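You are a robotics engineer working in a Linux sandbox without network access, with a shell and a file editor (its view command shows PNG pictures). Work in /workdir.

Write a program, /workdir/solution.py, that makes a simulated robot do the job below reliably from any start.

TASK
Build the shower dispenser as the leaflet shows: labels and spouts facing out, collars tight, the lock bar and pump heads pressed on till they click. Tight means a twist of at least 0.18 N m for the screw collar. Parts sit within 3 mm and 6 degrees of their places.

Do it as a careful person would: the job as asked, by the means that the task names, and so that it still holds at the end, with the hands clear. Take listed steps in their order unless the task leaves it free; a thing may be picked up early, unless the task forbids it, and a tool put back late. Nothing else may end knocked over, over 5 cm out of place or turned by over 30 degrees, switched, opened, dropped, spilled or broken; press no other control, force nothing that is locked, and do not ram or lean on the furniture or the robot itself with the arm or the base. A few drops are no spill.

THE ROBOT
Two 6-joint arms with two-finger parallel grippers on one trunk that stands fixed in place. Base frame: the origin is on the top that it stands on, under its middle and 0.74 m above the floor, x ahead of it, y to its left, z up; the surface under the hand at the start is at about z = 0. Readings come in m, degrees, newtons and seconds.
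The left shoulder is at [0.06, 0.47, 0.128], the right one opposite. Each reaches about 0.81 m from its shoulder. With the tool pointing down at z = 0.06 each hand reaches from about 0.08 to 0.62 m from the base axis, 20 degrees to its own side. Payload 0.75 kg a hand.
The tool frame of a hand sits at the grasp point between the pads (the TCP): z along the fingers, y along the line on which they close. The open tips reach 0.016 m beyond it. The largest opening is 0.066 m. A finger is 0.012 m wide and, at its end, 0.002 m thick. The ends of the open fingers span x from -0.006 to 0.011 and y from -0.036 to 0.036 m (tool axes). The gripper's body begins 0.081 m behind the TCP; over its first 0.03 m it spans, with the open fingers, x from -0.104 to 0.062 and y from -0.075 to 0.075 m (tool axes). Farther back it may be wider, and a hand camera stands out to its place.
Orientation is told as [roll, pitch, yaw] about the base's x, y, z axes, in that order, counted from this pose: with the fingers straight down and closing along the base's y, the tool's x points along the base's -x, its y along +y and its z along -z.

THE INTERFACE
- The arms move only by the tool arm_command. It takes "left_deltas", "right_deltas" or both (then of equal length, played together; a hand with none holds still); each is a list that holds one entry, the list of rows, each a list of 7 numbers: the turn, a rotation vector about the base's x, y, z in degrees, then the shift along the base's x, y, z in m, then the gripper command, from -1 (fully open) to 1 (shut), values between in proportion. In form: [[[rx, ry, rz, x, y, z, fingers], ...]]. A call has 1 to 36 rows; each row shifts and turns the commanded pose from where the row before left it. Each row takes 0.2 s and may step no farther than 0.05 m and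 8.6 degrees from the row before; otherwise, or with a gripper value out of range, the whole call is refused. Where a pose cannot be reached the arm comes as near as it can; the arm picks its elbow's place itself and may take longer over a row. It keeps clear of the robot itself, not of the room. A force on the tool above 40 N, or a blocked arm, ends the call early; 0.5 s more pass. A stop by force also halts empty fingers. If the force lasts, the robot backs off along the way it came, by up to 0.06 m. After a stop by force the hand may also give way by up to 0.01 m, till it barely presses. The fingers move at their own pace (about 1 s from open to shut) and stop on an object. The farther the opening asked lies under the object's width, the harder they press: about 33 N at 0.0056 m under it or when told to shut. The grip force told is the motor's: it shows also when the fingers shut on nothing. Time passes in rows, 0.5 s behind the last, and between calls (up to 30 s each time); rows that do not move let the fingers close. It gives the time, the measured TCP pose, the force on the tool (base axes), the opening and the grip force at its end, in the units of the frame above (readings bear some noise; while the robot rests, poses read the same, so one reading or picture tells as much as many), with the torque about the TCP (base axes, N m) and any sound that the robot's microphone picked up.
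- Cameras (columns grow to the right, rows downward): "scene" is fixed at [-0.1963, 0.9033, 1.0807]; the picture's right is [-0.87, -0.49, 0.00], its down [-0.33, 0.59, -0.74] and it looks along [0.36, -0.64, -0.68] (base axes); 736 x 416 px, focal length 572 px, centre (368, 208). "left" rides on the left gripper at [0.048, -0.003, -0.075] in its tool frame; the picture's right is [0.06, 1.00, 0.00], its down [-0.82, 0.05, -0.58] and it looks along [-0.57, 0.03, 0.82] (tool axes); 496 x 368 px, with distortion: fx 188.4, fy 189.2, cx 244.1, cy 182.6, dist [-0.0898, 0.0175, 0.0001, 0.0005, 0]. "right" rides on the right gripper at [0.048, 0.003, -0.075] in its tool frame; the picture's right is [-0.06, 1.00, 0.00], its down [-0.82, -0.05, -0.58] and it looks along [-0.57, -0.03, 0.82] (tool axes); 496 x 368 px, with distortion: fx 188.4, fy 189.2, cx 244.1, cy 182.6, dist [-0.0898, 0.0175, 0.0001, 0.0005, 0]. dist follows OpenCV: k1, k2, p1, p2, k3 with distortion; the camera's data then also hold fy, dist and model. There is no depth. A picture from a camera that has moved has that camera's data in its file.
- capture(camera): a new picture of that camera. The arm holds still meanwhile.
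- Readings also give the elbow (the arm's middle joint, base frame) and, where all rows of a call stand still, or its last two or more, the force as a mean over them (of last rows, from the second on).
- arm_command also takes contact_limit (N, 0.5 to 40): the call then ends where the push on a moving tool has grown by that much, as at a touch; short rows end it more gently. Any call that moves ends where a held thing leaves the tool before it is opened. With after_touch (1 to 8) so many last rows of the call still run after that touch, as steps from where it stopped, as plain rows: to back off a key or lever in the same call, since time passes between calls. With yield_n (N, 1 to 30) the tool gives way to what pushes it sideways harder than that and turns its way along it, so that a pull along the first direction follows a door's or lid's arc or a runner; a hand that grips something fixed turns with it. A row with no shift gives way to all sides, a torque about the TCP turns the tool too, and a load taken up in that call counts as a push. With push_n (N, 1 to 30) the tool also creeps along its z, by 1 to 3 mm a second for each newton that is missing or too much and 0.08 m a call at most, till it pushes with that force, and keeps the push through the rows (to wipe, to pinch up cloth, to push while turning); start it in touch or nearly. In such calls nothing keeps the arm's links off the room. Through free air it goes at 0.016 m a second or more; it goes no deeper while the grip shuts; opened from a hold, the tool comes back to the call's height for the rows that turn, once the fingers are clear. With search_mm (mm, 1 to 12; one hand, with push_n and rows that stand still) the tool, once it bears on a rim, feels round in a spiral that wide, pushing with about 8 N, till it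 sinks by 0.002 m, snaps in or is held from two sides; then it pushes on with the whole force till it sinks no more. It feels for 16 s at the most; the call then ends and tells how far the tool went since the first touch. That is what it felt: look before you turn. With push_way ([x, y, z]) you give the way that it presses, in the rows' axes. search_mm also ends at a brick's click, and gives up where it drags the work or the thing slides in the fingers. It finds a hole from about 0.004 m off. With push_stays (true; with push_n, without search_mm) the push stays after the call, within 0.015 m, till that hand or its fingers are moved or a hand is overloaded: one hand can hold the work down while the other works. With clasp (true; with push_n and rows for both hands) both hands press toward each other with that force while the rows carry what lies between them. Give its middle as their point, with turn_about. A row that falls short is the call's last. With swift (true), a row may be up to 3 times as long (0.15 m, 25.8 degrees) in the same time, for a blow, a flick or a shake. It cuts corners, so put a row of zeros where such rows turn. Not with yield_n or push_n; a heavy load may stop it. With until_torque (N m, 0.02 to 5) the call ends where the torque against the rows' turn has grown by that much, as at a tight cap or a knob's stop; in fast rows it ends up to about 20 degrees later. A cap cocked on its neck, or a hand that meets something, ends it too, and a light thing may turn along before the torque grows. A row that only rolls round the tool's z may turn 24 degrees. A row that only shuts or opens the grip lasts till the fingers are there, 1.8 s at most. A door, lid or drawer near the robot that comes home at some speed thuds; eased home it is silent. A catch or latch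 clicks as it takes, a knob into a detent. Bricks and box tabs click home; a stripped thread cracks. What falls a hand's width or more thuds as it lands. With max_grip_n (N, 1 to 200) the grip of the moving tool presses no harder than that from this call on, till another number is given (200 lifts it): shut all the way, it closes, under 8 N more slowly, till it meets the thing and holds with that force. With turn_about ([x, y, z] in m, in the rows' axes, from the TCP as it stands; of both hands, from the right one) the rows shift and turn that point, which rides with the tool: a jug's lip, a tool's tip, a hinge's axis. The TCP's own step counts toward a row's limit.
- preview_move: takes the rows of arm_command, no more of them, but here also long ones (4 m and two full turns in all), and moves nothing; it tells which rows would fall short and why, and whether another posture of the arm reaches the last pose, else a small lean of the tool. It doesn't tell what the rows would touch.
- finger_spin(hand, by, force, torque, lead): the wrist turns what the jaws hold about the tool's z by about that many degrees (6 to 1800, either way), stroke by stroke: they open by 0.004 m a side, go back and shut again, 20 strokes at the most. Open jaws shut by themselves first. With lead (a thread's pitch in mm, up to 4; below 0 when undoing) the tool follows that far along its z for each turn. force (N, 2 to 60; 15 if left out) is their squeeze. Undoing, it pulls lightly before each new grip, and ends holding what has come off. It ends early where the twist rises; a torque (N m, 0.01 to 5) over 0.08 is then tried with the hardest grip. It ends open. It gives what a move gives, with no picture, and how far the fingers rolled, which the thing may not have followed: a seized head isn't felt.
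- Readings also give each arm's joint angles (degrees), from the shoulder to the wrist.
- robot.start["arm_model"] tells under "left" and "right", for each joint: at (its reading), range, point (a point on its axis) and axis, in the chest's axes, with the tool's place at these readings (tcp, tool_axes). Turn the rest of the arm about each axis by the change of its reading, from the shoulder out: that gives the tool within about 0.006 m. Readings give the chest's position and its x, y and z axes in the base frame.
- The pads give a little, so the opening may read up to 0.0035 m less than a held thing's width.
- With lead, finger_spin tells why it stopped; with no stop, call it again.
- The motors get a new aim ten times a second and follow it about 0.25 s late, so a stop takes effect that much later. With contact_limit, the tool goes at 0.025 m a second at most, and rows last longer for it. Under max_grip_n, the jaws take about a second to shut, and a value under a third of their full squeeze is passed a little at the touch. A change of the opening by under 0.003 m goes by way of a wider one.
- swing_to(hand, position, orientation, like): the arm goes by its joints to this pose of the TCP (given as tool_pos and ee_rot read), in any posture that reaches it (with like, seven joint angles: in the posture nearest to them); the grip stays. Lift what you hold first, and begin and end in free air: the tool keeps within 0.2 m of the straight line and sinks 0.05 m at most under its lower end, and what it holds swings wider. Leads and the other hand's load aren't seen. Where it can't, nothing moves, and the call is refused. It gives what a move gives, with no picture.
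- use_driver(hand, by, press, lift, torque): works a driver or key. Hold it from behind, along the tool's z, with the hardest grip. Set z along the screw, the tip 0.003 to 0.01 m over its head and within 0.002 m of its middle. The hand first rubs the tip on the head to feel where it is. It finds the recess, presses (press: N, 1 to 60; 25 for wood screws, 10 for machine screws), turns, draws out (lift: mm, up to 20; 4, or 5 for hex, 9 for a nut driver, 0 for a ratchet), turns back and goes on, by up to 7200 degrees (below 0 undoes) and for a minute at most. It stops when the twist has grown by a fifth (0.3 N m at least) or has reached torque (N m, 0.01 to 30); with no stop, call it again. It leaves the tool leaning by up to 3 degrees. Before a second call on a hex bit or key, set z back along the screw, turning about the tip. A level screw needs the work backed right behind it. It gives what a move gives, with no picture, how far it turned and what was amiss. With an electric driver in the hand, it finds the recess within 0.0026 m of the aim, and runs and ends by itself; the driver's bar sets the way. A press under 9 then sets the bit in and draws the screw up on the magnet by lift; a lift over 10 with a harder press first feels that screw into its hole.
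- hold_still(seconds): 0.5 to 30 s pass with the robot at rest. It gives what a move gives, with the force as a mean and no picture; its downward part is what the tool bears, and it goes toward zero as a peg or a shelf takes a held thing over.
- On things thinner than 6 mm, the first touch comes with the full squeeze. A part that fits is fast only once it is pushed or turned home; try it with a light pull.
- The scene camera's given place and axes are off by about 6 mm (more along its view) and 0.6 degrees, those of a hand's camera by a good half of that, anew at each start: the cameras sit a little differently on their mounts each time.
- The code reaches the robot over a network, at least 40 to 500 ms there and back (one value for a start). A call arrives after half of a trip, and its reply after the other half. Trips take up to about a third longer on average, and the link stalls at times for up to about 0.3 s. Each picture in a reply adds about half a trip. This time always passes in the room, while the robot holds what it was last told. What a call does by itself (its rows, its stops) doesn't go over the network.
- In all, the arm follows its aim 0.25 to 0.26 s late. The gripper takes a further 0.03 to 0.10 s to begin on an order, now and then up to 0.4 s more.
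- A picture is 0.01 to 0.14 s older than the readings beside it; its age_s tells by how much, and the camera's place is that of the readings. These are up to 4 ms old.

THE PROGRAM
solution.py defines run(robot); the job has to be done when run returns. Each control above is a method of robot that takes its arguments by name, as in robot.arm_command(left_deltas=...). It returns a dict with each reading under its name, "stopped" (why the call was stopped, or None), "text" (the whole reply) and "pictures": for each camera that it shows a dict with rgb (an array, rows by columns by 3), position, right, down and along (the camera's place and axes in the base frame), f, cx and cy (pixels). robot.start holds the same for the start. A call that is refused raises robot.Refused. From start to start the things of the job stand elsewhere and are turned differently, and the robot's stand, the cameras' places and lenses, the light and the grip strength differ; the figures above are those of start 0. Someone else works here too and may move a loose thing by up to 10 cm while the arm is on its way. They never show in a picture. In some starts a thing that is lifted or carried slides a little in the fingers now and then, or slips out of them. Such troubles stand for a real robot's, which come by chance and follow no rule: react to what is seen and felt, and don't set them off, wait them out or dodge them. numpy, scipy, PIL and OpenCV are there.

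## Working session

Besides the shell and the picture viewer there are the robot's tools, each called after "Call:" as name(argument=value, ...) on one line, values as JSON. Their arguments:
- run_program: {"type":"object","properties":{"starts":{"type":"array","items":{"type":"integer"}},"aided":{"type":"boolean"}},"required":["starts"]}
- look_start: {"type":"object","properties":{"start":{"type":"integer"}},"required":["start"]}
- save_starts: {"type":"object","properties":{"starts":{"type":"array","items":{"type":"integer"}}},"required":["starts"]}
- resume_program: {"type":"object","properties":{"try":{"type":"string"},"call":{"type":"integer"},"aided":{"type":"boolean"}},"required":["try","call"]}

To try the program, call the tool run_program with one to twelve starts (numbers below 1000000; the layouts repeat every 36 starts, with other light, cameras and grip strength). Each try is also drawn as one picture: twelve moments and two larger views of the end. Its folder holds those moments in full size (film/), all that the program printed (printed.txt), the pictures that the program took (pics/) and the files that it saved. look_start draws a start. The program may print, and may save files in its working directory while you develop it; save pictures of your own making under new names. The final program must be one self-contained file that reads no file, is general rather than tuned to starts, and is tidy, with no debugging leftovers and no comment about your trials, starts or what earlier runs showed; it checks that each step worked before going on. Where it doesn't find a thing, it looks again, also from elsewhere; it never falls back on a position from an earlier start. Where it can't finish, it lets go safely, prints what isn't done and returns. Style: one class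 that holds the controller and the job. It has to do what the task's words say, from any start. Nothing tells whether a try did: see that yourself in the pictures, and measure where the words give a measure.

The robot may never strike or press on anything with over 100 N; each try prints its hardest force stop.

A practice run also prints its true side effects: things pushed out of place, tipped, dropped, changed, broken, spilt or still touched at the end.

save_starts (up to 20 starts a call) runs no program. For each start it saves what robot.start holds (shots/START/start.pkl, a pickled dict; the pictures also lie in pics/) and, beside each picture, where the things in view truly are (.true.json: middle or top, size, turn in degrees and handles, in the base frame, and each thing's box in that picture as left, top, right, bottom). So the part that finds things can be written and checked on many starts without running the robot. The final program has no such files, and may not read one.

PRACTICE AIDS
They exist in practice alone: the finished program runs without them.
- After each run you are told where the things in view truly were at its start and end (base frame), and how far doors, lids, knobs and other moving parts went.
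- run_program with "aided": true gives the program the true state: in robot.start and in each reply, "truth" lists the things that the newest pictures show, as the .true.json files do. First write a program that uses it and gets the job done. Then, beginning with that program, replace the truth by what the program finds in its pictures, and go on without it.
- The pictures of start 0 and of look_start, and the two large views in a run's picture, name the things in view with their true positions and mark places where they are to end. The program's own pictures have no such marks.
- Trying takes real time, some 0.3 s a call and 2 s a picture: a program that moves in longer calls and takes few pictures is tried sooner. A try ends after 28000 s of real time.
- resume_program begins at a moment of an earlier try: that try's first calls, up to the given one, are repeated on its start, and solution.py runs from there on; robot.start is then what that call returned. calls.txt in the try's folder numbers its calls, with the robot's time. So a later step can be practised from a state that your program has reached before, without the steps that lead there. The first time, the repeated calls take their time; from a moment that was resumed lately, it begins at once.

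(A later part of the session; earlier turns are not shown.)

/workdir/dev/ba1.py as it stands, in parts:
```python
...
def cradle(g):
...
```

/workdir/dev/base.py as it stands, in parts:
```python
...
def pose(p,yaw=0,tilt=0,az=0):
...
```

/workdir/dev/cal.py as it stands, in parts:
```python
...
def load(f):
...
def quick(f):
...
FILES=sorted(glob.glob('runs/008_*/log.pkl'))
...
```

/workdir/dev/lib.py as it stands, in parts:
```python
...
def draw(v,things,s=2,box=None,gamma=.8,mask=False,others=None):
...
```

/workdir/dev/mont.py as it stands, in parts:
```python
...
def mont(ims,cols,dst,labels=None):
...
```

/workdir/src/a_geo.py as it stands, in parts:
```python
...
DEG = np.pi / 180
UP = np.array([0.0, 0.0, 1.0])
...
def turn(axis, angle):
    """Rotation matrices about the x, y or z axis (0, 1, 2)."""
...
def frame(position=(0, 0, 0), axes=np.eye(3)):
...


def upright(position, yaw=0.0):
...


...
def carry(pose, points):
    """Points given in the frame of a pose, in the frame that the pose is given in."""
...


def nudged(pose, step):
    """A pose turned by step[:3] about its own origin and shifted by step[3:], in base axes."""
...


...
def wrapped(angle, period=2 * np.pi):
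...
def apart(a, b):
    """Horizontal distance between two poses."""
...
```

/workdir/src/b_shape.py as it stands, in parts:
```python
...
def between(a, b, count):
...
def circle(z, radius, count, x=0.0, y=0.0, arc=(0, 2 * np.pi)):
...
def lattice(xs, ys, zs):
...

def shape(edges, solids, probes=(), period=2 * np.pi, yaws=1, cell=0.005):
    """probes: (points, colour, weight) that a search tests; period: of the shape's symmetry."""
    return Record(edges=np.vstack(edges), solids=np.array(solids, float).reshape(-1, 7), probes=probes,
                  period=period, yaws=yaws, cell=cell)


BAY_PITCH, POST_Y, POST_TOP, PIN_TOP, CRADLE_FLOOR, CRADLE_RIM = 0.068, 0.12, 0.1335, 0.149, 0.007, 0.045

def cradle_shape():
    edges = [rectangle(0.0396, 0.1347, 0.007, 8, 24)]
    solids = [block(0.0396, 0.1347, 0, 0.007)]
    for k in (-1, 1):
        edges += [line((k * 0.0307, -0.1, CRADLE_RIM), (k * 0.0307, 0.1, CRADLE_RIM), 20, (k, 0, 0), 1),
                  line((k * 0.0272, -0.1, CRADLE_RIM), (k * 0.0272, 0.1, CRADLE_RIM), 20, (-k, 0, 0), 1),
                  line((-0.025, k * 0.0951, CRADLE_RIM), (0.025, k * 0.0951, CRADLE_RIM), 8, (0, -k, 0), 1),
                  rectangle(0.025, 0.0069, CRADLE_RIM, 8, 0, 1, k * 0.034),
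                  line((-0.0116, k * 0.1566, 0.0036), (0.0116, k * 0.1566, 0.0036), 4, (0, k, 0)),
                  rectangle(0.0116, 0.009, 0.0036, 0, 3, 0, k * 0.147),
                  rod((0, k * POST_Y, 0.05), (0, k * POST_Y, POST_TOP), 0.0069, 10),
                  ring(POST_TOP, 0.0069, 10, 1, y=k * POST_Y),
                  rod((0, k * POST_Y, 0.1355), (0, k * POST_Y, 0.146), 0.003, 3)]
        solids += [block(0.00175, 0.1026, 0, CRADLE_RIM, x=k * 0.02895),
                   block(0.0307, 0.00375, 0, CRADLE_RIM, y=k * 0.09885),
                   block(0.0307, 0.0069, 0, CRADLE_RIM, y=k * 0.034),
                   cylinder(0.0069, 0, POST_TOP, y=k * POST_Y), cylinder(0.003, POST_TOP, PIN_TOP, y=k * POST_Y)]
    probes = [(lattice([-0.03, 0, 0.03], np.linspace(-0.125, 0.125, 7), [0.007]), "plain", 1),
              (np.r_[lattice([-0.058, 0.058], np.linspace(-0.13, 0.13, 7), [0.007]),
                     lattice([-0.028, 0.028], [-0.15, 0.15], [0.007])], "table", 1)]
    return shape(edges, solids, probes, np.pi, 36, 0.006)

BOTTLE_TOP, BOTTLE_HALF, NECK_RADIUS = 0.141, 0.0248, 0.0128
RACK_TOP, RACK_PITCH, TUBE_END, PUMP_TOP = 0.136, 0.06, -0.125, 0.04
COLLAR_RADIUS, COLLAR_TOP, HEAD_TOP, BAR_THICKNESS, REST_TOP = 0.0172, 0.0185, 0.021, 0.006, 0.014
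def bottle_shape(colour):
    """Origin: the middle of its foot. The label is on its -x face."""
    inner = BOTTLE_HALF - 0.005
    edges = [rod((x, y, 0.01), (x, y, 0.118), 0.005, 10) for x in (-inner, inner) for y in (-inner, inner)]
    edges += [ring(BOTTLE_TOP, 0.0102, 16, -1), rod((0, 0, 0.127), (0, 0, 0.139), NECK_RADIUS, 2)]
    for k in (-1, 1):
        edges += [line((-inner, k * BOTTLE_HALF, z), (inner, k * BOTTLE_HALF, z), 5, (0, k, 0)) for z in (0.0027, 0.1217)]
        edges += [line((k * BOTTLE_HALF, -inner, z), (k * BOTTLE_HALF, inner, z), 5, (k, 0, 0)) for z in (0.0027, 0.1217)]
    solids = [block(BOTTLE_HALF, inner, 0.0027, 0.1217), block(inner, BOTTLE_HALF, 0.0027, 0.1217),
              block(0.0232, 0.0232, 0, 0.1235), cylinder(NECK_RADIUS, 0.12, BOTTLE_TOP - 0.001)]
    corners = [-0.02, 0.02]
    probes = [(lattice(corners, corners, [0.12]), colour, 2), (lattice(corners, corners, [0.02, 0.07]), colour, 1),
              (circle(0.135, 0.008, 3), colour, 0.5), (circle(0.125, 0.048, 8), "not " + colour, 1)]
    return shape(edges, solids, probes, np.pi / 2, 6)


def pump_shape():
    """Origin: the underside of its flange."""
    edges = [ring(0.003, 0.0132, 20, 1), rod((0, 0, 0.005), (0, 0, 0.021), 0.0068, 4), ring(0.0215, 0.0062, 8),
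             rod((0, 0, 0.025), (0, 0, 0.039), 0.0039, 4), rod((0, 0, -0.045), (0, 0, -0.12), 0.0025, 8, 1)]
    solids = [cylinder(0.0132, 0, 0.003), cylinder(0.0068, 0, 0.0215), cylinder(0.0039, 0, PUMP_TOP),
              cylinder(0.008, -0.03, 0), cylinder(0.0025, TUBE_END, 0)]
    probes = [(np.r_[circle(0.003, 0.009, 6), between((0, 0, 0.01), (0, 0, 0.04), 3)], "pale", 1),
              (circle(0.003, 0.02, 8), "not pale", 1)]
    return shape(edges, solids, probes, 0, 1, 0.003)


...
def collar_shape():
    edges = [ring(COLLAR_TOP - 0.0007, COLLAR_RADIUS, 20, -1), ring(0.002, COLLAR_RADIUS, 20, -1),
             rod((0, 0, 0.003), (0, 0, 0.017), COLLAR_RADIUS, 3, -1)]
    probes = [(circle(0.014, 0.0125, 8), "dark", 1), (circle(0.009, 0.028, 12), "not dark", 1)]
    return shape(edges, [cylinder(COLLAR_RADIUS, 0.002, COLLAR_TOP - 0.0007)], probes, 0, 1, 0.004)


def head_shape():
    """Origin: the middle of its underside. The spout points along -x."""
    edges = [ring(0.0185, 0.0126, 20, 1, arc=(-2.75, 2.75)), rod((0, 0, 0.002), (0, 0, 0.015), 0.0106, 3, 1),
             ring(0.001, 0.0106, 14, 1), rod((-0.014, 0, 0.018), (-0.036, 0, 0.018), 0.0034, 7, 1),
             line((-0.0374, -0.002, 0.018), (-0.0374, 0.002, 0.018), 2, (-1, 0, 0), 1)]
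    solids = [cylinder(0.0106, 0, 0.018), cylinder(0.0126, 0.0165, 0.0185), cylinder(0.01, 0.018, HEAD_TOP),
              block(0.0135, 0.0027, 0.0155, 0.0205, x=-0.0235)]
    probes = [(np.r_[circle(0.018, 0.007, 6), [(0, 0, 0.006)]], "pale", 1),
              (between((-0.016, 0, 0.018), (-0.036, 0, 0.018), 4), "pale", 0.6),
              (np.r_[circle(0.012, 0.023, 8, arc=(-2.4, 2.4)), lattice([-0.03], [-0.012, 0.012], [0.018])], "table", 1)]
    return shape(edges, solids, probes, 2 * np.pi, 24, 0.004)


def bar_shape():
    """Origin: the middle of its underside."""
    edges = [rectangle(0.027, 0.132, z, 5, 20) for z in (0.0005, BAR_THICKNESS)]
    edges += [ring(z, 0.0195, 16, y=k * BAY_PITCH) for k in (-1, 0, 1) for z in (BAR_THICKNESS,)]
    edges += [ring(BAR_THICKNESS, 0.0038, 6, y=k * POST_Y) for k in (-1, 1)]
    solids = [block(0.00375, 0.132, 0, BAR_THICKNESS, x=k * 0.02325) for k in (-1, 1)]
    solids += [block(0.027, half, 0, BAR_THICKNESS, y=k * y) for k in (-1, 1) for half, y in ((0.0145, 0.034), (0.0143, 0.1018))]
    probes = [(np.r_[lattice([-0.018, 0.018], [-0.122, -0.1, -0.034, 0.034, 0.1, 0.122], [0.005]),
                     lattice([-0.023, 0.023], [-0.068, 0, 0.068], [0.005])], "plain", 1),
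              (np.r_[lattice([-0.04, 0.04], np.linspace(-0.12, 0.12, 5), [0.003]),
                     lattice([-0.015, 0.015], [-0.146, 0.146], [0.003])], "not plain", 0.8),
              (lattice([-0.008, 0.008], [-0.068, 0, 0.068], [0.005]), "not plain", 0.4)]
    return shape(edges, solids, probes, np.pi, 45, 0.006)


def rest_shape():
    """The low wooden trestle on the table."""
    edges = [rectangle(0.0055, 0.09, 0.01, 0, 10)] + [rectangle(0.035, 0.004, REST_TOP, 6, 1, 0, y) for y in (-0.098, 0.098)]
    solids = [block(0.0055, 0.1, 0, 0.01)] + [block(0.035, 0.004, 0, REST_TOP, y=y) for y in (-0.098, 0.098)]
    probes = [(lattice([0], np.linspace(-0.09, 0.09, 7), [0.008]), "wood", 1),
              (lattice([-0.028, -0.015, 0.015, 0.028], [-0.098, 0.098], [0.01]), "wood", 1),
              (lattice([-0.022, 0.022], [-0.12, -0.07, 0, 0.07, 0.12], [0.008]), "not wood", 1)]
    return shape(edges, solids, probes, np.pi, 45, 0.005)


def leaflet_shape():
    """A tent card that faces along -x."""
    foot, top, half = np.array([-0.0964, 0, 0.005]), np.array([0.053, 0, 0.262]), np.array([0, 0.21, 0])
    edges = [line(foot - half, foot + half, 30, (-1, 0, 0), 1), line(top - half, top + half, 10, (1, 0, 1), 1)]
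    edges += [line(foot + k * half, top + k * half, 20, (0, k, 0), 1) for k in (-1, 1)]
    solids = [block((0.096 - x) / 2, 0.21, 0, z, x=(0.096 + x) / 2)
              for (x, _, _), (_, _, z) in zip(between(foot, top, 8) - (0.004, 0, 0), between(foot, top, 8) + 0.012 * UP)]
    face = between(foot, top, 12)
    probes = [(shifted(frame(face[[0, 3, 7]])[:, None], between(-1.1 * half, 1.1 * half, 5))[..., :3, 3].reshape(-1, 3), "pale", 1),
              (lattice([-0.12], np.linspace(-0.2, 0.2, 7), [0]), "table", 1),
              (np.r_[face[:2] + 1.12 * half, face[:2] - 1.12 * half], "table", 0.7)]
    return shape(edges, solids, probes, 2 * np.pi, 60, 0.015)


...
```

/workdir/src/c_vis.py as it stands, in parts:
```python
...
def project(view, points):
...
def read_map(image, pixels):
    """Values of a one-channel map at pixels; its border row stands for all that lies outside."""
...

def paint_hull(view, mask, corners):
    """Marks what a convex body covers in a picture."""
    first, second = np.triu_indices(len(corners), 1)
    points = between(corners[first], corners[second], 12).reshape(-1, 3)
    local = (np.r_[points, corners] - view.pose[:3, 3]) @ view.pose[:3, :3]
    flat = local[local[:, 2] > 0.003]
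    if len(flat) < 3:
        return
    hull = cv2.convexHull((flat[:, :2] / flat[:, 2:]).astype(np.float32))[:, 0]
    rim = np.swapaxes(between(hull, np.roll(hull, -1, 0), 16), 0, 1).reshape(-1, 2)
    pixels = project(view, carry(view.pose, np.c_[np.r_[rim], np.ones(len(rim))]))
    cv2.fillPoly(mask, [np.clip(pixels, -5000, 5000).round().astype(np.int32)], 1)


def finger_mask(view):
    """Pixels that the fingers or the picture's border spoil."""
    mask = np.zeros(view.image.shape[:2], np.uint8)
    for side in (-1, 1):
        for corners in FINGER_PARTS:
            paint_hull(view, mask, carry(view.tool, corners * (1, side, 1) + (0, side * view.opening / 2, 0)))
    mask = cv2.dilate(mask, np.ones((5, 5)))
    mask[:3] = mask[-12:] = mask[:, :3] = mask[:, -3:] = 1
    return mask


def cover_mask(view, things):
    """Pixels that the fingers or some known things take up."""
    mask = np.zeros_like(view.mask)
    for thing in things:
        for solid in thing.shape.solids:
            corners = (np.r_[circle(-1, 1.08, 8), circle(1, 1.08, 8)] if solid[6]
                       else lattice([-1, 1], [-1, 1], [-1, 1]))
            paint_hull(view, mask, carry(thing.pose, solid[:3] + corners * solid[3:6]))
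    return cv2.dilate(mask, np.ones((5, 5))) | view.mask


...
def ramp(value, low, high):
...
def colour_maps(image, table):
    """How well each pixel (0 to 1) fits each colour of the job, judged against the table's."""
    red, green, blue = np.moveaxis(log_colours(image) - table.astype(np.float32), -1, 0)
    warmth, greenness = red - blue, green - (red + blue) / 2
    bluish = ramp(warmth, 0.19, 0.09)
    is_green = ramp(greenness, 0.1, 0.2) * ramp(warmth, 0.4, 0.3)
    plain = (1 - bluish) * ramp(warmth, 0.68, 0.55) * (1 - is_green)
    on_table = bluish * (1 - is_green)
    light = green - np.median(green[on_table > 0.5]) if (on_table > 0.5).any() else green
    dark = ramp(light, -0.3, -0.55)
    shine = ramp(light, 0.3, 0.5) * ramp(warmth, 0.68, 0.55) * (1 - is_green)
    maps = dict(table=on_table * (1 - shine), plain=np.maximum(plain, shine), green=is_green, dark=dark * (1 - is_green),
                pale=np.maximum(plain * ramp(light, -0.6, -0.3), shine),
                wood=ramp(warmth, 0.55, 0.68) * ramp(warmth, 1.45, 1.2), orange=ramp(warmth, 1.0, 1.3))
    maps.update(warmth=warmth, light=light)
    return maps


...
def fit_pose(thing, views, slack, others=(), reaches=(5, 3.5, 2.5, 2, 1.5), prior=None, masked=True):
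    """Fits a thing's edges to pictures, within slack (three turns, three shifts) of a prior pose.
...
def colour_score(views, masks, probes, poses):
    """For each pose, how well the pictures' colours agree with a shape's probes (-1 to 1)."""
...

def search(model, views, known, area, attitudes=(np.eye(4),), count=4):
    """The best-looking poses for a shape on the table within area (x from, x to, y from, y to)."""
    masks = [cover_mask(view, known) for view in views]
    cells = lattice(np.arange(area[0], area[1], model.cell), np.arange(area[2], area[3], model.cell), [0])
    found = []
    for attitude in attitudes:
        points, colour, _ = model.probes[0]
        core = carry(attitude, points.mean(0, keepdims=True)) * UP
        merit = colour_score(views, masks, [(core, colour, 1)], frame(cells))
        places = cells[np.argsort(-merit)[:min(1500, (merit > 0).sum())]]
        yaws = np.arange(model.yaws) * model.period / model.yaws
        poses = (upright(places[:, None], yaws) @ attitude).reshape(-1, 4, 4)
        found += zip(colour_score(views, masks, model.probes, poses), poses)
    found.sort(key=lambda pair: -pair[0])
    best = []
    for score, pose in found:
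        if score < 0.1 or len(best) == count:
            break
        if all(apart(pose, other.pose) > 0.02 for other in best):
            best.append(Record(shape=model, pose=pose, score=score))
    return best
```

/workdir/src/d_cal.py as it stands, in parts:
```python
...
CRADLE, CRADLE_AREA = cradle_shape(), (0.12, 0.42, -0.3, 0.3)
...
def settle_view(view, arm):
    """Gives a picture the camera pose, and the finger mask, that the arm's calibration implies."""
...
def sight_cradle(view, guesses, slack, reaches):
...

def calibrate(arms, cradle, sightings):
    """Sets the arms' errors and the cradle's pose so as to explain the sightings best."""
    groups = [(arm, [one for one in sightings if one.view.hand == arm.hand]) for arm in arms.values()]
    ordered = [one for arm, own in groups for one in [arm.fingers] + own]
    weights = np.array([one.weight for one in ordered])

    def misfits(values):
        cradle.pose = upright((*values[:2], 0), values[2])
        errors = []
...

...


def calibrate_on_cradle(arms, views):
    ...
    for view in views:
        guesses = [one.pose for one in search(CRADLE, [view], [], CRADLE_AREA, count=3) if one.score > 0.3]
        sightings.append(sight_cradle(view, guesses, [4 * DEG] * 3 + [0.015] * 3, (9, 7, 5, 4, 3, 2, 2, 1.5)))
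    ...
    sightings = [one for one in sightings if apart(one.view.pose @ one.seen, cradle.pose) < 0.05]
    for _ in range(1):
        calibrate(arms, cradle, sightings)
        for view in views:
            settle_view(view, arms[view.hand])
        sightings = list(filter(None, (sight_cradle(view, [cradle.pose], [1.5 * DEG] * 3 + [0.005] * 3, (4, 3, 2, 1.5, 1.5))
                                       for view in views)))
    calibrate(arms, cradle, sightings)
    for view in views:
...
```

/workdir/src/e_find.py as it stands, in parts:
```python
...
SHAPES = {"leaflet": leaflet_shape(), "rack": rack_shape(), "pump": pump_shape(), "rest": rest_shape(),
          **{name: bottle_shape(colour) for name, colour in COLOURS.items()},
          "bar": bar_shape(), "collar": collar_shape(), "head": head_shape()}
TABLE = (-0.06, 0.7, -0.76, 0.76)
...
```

View /workdir/v/a.png

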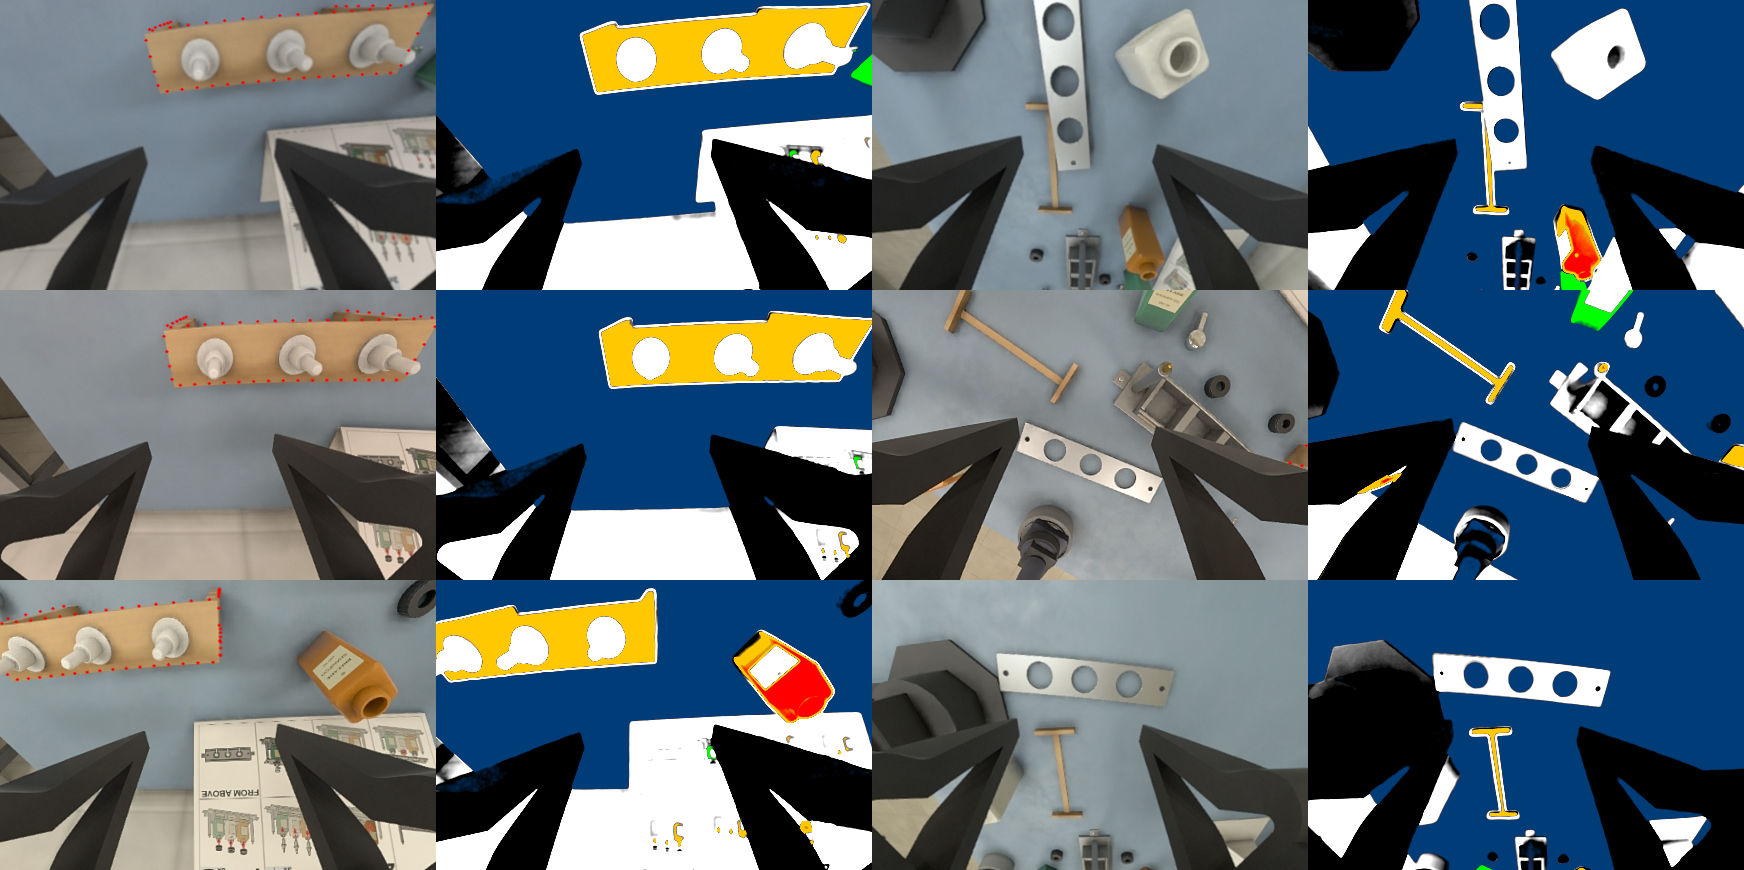

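```bash
cd /workdir && python3 - <<'E'
import re
s=open('src/c_vis.py').read()
a=s.index('def paint_hull');b=s.index('def finger_mask')
s=s[:a]+'''def paint_hull(view, mask, corners):
    """Marks what a convex body covers in a picture."""
    local = (corners - view.pose[:3, 3]) @ view.pose[:3, :3]
    if (local[:, 2] < 0.003).all():
        return
    if (local[:, 2] < 0.003).any():
        local = between(np.repeat(local, len(local), 0), np.tile(local, (len(local), 1)), 12).reshape(-1, 3)
        local = local[local[:, 2] > 0.003]
    if len(local) < 3:
        return
    hull = cv2.convexHull((local[:, :2] / local[:, 2:]).astype(np.float32))[:, 0]
    rim = np.swapaxes(between(hull, np.roll(hull, -1, 0), 16), 0, 1).reshape(-1, 2)
    pixels = project(view, carry(view.pose, np.c_[rim, np.ones(len(rim))]))
    cv2.fillPoly(mask, [np.clip(pixels, -5000, 5000).round().astype(np.int32)], 1)


'''+s[b:]
s=s.replace('''        for solid in thing.shape.solids:
            corners = (np.r_[circle(-1, 1.08, 8), circle(1, 1.08, 8)] if solid[6]
                       else lattice([-1, 1], [-1, 1], [-1, 1]))
            paint_hull(view, mask, carry(thing.pose, solid[:3] + corners * solid[3:6]))
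''','''        for corners in thing.shape.hulls:
            paint_hull(view, mask, carry(thing.pose, corners))
''')
s=s.replace('orange=ramp(warmth, 1.0, 1.3)','orange=ramp(warmth, 0.7, 1.1)')
a=s.index('def search')
s=s[:a]+'''def search(model, views, masks, area, count, height=0.0):
    """The best-looking poses for a shape within area (x from, x to, y from, y to), with their scores."""
    cells = lattice(np.arange(area[0], area[1], model.cell), np.arange(area[2], area[3], model.cell), [height])
    for probes, most in (([(model.core[0][:1], model.core[1], 1)], 6000), ([(*model.core, 1)], model.places)):
        merit = colour_score(views, masks, probes, frame(cells))
        cells = cells[np.argsort(-merit)[:min(most, (merit > -0.1).sum())]]
    poses = upright(cells[:, None], np.arange(model.yaws) * model.period / model.yaws).reshape(-1, 4, 4)
    scores = colour_score(views, masks, model.probes, poses)
    best = []
    while len(best) < count and scores.max(initial=0) > 0.1:
        best.append(Record(pose=poses[scores.argmax()], score=scores.max()))
        scores[np.linalg.norm(poses[:, :2, 3] - best[-1].pose[:2, 3], axis=1) < 0.02] = 0
    return best
'''
open('src/c_vis.py','w').write(s)
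s=open('src/b_shape.py').read()
a=s.index('def shape(');b=s.index('BAY_PITCH, POST_Y')
s=s[:a]+'''def shape(edges, solids, probes=(), core=None, period=0.0, yaws=1, cell=0.005, places=400):
    """probes: (points, colour, weight) that a search tests, at so many yaws, on a grid of this cell;
    core: (points, colour) that hold at any yaw, and pick so many places; period: of the symmetry."""
    solids = np.array(solids, float).reshape(-1, 7)
    hulls = [solid[:3] + solid[3:6] * (np.r_[circle(-1, 1.08, 8), circle(1, 1.08, 8)] if solid[6]
                                       else lattice([-1, 1], [-1, 1], [-1, 1])) for solid in solids]
    return Record(edges=np.vstack(edges), solids=solids, hulls=hulls, probes=probes, core=core, period=period,
                  yaws=yaws, cell=cell, places=places)


'''+s[b:]
s=s.replace('probes, np.pi, 36, 0.006)\n\n\nBOTTLE_TOP','probes, (circle(0.007, 0.015, 3), "plain"), np.pi, 36, 0.006, 1000)\n\n\nBOTTLE_TOP')
s=s.replace('probes, np.pi / 2, 6)','probes, (np.r_[circle(0.12, 0.018, 5), [(0, 0, 0.07), (0, 0, 0.02)]], colour), np.pi / 2, 6)')
s=s.replace('probes, 0, 1, 0.003)','probes, probes[0][:2], cell=0.003, places=3000)')
s=s.replace('probes, np.pi, 36, 0.006)','probes, (circle(RACK_TOP, 0.017, 6), "wood"), np.pi, 36, 0.005, 300)')
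s=s.replace('probes, 0, 1, 0.004)','probes, probes[0][:2], cell=0.004, places=6000)')
s=s.replace('probes, 2 * np.pi, 24, 0.004)','probes, (circle(0.018, 0.007, 4), "pale"), 2 * np.pi, 24, 0.004, 1200)')
s=s.replace('probes, np.pi, 45, 0.006)','probes, (circle(0.005, 0.023, 8), "plain"), np.pi, 45, 0.005, 500)')
s=s.replace('probes, np.pi, 45, 0.005)','probes, (circle(0.008, 0.001, 1), "wood"), np.pi, 45, 0.004, 300)')
s=s.replace('probes, 2 * np.pi, 60, 0.015)','probes, (circle(0.15, 0.03, 4), "pale"), 2 * np.pi, 60, 0.012, 1000)')
open('src/b_shape.py','w').write(s)
s=open('src/d_cal.py').read()
s=s.replace("search(CRADLE, [view], [], CRADLE_AREA, count=3)","search(CRADLE, [view], [view.mask], CRADLE_AREA, 3)")
s=s.replace('''    for _ in range(1):
        calibrate(arms, cradle, sightings)
        for view in views:
            settle_view(view, arms[view.hand])
        sightings = list(filter(None, (sight_cradle(view, [cradle.pose], [1.5 * DEG] * 3 + [0.005] * 3, (4, 3, 2, 1.5, 1.5))
                                       for view in views)))
''','''    calibrate(arms, cradle, sightings)
    for view in views:
        settle_view(view, arms[view.hand])
    sightings = list(filter(None, (sight_cradle(view, [cradle.pose], [1.5 * DEG] * 3 + [0.005] * 3, (4, 3, 2, 1.5, 1.5))
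                                   for view in views)))
''')
open('src/d_cal.py','w').write(s)
s=open('src/e_find.py').read()
a=s.index('FLAT =')
s=s[:a]+'''AREAS = {"leaflet": (0.45, 0.8, -0.5, 0.5)}
GOOD_MATCH = 0.55


def on_table(shift, yaw=12 * DEG, lean=0.05 * DEG, height=0.0005):
    """Slack for a thing that stands on something level."""
    return np.array([lean, lean, yaw, shift, shift, height])


def facing(views, pose, limit=0.5, most=8):
    """The pictures that show a place from nearest."""
    def distance(view):
        return np.linalg.norm(view.pose[:3, 3] - pose[:3, 3]) + 0.1 * read_map(view.mask, project(view, pose[:3, 3]))
    return sorted((view for view in views if distance(view) < limit
                   and (np.abs(project(view, pose[:3, 3]) - view.centre) < view.centre + 60).all()), key=distance)[:most]


def trial_poses(kind, pose):
    """Where to begin fitting a thing that a search put at this pose."""
    if kind == "bar":
        return [pose @ frame(z * UP, turn(1, roll * DEG)) for z, roll in ((0, 0), (0.013, 0), (0.007, 15), (0.007, -15))]
    step = SHAPES[kind].cell
    return [nudged(pose, np.array([0, 0, yaw * DEG, x * step, y * step, 0]))
            for yaw, x, y in ((0, 0, 0), (6, 1, 0), (-6, -1, 0), (-3, 0, 1), (3, 0, -1))]


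def fit_thing(kind, pose, views, known):
    """The best fit of a thing's edges near a pose."""
    slack = on_table(0.008, 6 * DEG, 6 * DEG, 0.006) if kind == "bar" else on_table(2 * SHAPES[kind].cell)
    views, best = facing(views, pose, 0.65 if kind == "leaflet" else 0.5), None
    for start in trial_poses(kind, pose):
        fit = fit_pose(Record(shape=SHAPES[kind], pose=start), views, slack, known, (7, 5, 3.5, 2.5, 2, 1.5))
        if best is None or fit.match > best.match:
            best = fit
        if best.match > 0.7:
            break
    return Record(kind=kind, shape=SHAPES[kind], **vars(best))


def find(kind, views, known, wanted=1, area=None, height=0.0):
    """Up to so many things of a kind that the pictures show, other than the known things."""
    masks, found = [cover_mask(view, known) for view in views], []
    for guess in search(SHAPES[kind], views, masks, area or AREAS.get(kind, TABLE), wanted + 3, height):
        if len(found) < wanted and guess.score > 0.25 and all(apart(guess.pose, one.pose) > 0.024 for one in found):
            thing = fit_thing(kind, guess.pose, views, known)
            if thing.match > GOOD_MATCH and thing.seen > 0.4 * len(thing.shape.edges) and all(
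                    apart(thing.pose, one.pose) > 0.02 for one in found):
                found.append(thing)
    return found
'''
open('src/e_find.py','w').write(s)
E
cat > dev/fd.py <<'E'
from cal import *
TN={'orange':'orange','white':'white','green':'green','bar':'lock bar','collar':'screw collar','head':'pump head','leaflet':'leaflet','pump':'dip tube'}
def one(f):
    arms,V,cr,truth=quick(f);known=[cr];off=wrapped(cr.pose[:2,3],.05);out={}
    for kind,n in(('leaflet',1),('rack',1),('pump',3),('rest',1),('orange',1),('green',1),('white',1),('bar',1),('collar',3),('head',3)):
        t0=time.time()
        if kind=='pump':
            x,y=known[-1].pose[:2,3];R=find(kind,V,known[:-1],n,(x-.03,x+.03,y-.1,y+.1),RACK_TOP)
        else: R=find(kind,V,known,n)
        T=[t['centre'][:2]+off for t in truth if TN.get(kind,'xx') in t['name']]
        if kind=='rack': T=[cr.pose[:2,3]+(.095,-.29)]
        if kind=='rest': T=[cr.pose[:2,3]+(-.06,.32)]
        o=[]
        for r in R:
            p=carry(r.pose,[[-.0125*(kind=='head'),0,0]])[0];d=min([np.linalg.norm(p[:2]-t) for t in T]+[.99]);o.append((d,r.match,r.seen))
        known=known+R;out[kind]=(time.time()-t0,o,n)
    return out,[(k.kind,k.pose) for k in known]
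if __name__=='__main__':
  import multiprocessing as mp
  O=mp.Pool(2).map(one,FILES);pickle.dump({f:o[1] for f,o in zip(FILES,O)},open('v/found.pkl','wb'));O=[o[0] for o in O]
  for k in O[0]:
    a=np.array([x for o in O for x in o[k][1]]);print(k,'t%.1f'%np.mean([o[k][0] for o in O]),'d',np.sort(a[:,0])[-3:]*1e3,'m',np.sort(a[:,1])[:3],'seen',np.sort(a[:,2])[:3],'missing',[f[14:-8] for f,o in zip(FILES,O) if len(o[k][1])<o[k][2]])
E
time python3 dev/fd.py
```

```text
leaflet t6.1 d [ 1.74 10.06 11.29] m [0.75 0.8  0.82] seen [235. 236. 238.] missing ['1']
rack t1.2 d [2.04 3.08 7.8 ] m [0.59 0.76 0.83] seen [161. 192. 202.] missing ['24', '3', '31', '4']
pump t0.5 d [2.58 3.09 3.52] m [0.67 0.68 0.68] seen [ 54.  86. 179.] missing ['24', '3', '31', '4']
rest t2.0 d [4.22 4.31 4.87] m [0.63 0.66 0.68] seen [204. 226. 229.] missing []
orange t1.1 d [1.46 1.67 2.16] m [0.75 0.77 0.78] seen [206. 244. 312.] missing ['22']
green t1.1 d [0.8  0.94 1.01] m [0.71 0.73 0.75] seen [230. 235. 352.] missing []
white t1.2 d [1.42 1.74 2.14] m [0.74 0.76 0.78] seen [189. 240. 267.] missing []
bar t2.9 d [67.72 67.86 68.55] m [0.58 0.66 0.71] seen [705. 725. 758.] missing ['1', '22', '33', '4', '8']
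collar t1.7 d [1.99 3.4  3.5 ] m [0.82 0.84 0.84] seen [72. 85. 89.] missing ['4']
head t3.1 d [3.1  3.45 4.62] m [0.6  0.68 0.69] seen [107. 129. 151.] missing ['24', '31']
real	2m10.077s
user	4m8.661s
sys	0m7.258s
```

```bash
cd /workdir && python3 - <<'E'
s=open('src/c_vis.py').read()
s=s.replace('for probes, most in (([(model.core[0][:1], model.core[1], 1)], 6000), ([(*model.core, 1)], model.places)):','for probes, most in (([(points[:1], *rest) for points, *rest in model.core], 6000), (model.core, model.places)):')
open('src/c_vis.py','w').write(s)
s=open('src/b_shape.py').read()
s=s.replace('core: (points, colour) that hold at any yaw, and pick so many places','core: probes that hold at any yaw, and pick so many places')
s=s.replace('(circle(0.007, 0.015, 3), "plain")','[(circle(0.007, 0.015, 3), "plain", 1)]')
s=s.replace('(np.r_[circle(0.12, 0.018, 5), [(0, 0, 0.07), (0, 0, 0.02)]], colour)','[(circle(0.12, 0.018, 5), colour, 2), (lattice([0], [0], [0.02, 0.07]), colour, 1)]')
s=s.replace('probes[0][:2]','probes')
s=s.replace('(circle(RACK_TOP, 0.017, 6), "wood"), np.pi, 36, 0.005, 300','[(circle(RACK_TOP, 0.017, 6), "not table", 1), (circle(RACK_TOP, 0.03, 8), "wood", 1)], np.pi, 36, 0.005, 700')
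s=s.replace('(circle(0.018, 0.007, 4), "pale"), 2 * np.pi, 24, 0.004, 1200','[(circle(0.018, 0.007, 4), "pale", 1), (circle(0.012, 0.023, 6), "table", 1)], 2 * np.pi, 24, 0.004, 800')
s=s.replace('(circle(0.005, 0.023, 8), "plain"), np.pi, 45, 0.005, 500','[(circle(0.005, 0.023, 8), "plain", 1), (circle(0.005, 0.008, 4), "not plain", 1)], np.pi, 60, 0.004, 500')
s=s.replace('(circle(0.008, 0.001, 1), "wood")','[(circle(0.008, 0, 1), "wood", 1)]')
s=s.replace('(circle(0.15, 0.03, 4), "pale"), 2 * np.pi, 60, 0.012, 1000','[(circle(0.15, 0.03, 4), "pale", 1), (circle(0, 0.14, 4), "table", 0.5)], 2 * np.pi, 60, 0.012, 1000')
open('src/b_shape.py','w').write(s)
E
cat > dev/t.py <<'E'
from cal import *
F=pickle.load(open('v/found.pkl','rb'));ims=[]
for s,kind in((1,'leaflet'),(24,'rack'),(4,'rack'),(1,'bar'),(22,'bar'),(33,'bar'),(4,'bar'),(8,'bar'),(4,'collar')):
    f=f'runs/008_start{s}/log.pkl';arms,V,cr,truth=quick(f);order=list(SHAPES)
    known=[cr]+[Record(kind=k,pose=p,shape=SHAPES[k]) for k,p in F[f][1:] if order.index(k)<order.index(kind)]
    masks=[cover_mask(v,known) for v in V];G=search(SHAPES[kind],V,masks,AREAS.get(kind,TABLE),4)
    T=np.array([t['centre'] for t in truth if {'rack':'dip','bar':'lock'}.get(kind,kind) in t['name']])
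    if kind=='rack': T=T.mean(0)[None]
    R=[fit_thing(kind,g.pose,V,known) for g in G]
    print(s,kind,T[0],[(int(np.linalg.norm(T[:,:2]-g.pose[:2,3],axis=1).min()*1e3),int(g.score*100),int(r.match*100),r.seen) for g,r in zip(G,R)])
    k=2 if kind=='collar' else 0;r=R[k];ims.append(draw(facing(V,frame(T[0]) if k==0 else r.pose)[0],[r],1)[:300])
mont(ims,3,'v/a.png')
E
time python3 dev/t.py
```

```text
1 leaflet [ 0.63 -0.15  0.13] [(127, 52, 13, 310), (102, 51, 12, 241), (95, 50, 12, 236), (152, 49, 16, 313)]
24 rack [ 0.4  -0.19  0.09] [(4, 68, 76, 286), (45, 18, 26, 286), (54, 18, 22, 288), (885, 12, 0, 0)]
4 rack [ 0.34 -0.44  0.09] [(4, 53, 80, 142), (18, 26, 27, 134), (40, 16, 45, 98), (45, 14, 23, 141)]
1 bar [0.26 0.36 0.01] [(11, 75, 92, 807), (71, 55, 69, 611), (65, 49, 26, 797), (309, 36, 20, 792)]
22 bar [0.17 0.3  0.01] [(5, 73, 89, 741), (74, 51, 54, 605), (78, 45, 63, 798), (127, 39, 25, 626)]
33 bar [0.29 0.5  0.  ] [(5, 77, 95, 334), (71, 60, 71, 321), (77, 53, 38, 409), (149, 45, 30, 235)]
4 bar [0.19 0.29 0.01] [(6, 73, 84, 736), (70, 55, 57, 530), (110, 51, 17, 759), (71, 44, 58, 799)]
8 bar [0.15 0.25 0.01] [(5, 75, 85, 825), (78, 53, 36, 734), (143, 51, 30, 675), (75, 49, 64, 712)]
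4 collar [ 0.35 -0.32  0.01] [(1, 86, 84, 233), (304, 66, 38, 223), (422, 61, 36, 260), (627, 61, 41, 233)]
real	0m50.919s
user	0m49.884s
sys	0m1.008s
```

View /workdir/v/a.png

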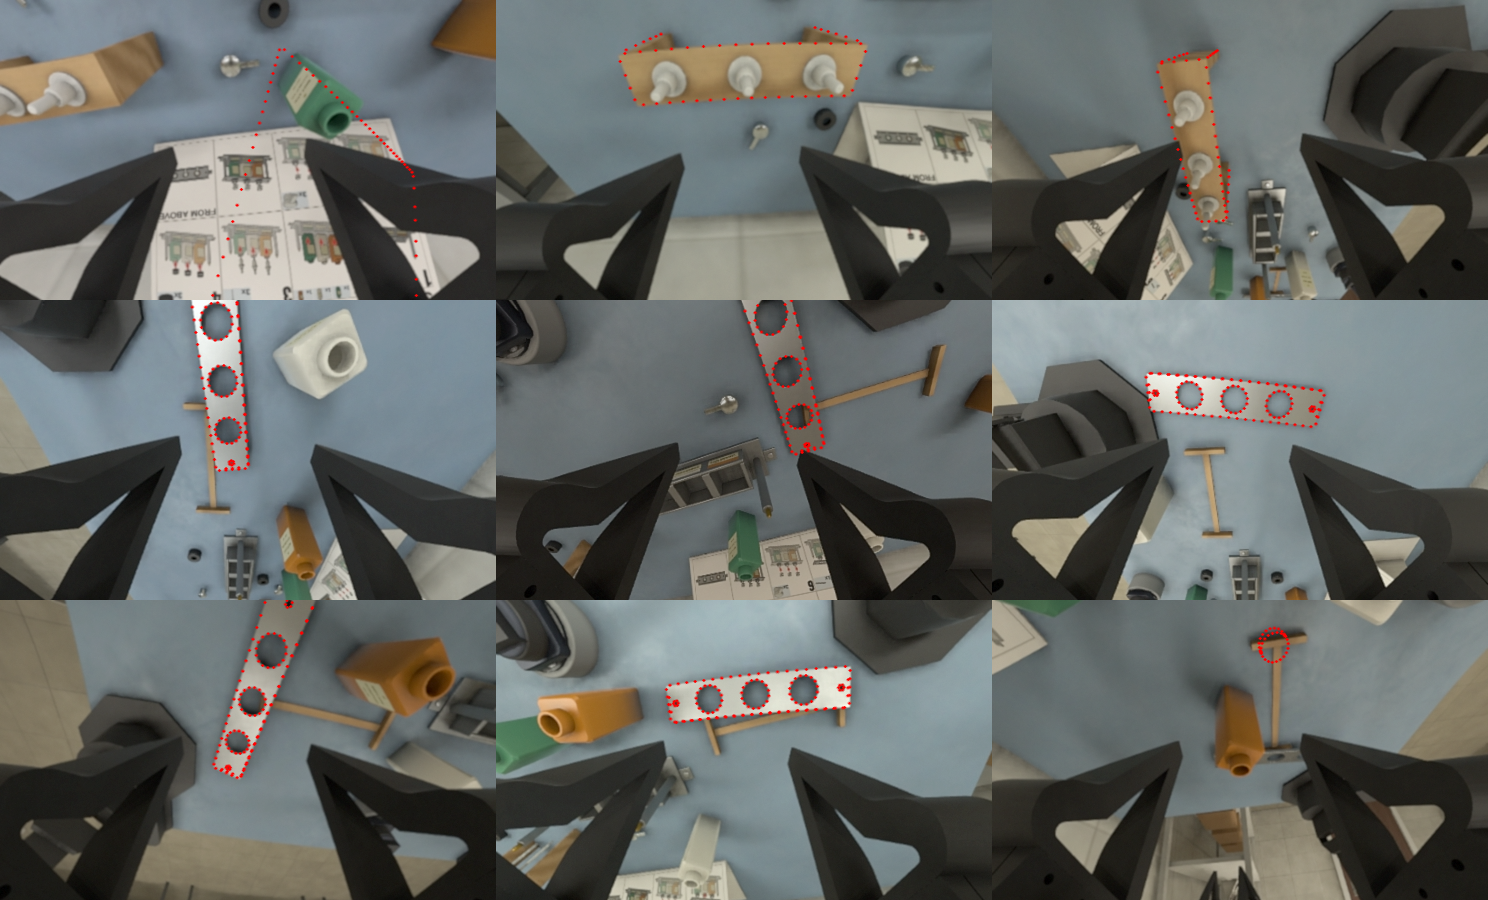

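```bash
cd /workdir && python3 - <<'E'
s=open('src/c_vis.py').read()
s=s.replace('np.arange(model.yaws) * model.period / model.yaws','between(-model.period / 2, model.period / 2, model.yaws)')
open('src/c_vis.py','w').write(s)
s=open('src/b_shape.py').read()
s=s.replace('2 * np.pi, 60, 0.012, 1000','75 * DEG, 15, 0.012, 2000').replace('period: of the symmetry','period: the span of the yaws')
open('src/b_shape.py','w').write(s)
E
time python3 dev/fd.py
```

```text
leaflet t3.1 d [ 1.86 10.87 11.29] m [0.75 0.76 0.81] seen [218. 236. 238.] missing []
rack t2.5 d [1.2  2.03 4.04] m [0.56 0.76 0.78] seen [139. 195. 202.] missing ['8']
pump t0.7 d [2.71 3.09 3.53] m [0.57 0.66 0.67] seen [54. 69. 86.] missing ['8']
rest t2.1 d [4.22 4.31 4.87] m [0.63 0.66 0.68] seen [204. 226. 229.] missing []
orange t1.5 d [1.48 1.68 2.16] m [0.76 0.77 0.79] seen [203. 243. 313.] missing ['22']
green t1.6 d [0.78 0.9  0.93] m [0.69 0.74 0.75] seen [227. 228. 355.] missing []
white t1.7 d [1.4  1.76 2.17] m [0.76 0.77 0.79] seen [188. 209. 263.] missing []
bar t5.5 d [1.19 1.53 2.28] m [0.79 0.86 0.9 ] seen [332. 629. 710.] missing []
collar t2.9 d [1.99 3.4  3.5 ] m [0.75 0.79 0.82] seen [72. 85. 89.] missing ['4']
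head t4.2 d [3.29 3.54 4.59] m [0.68 0.68 0.69] seen [108. 125. 149.] missing ['24', '8']
real	2m39.310s
user	5m4.536s
sys	0m7.966s
```

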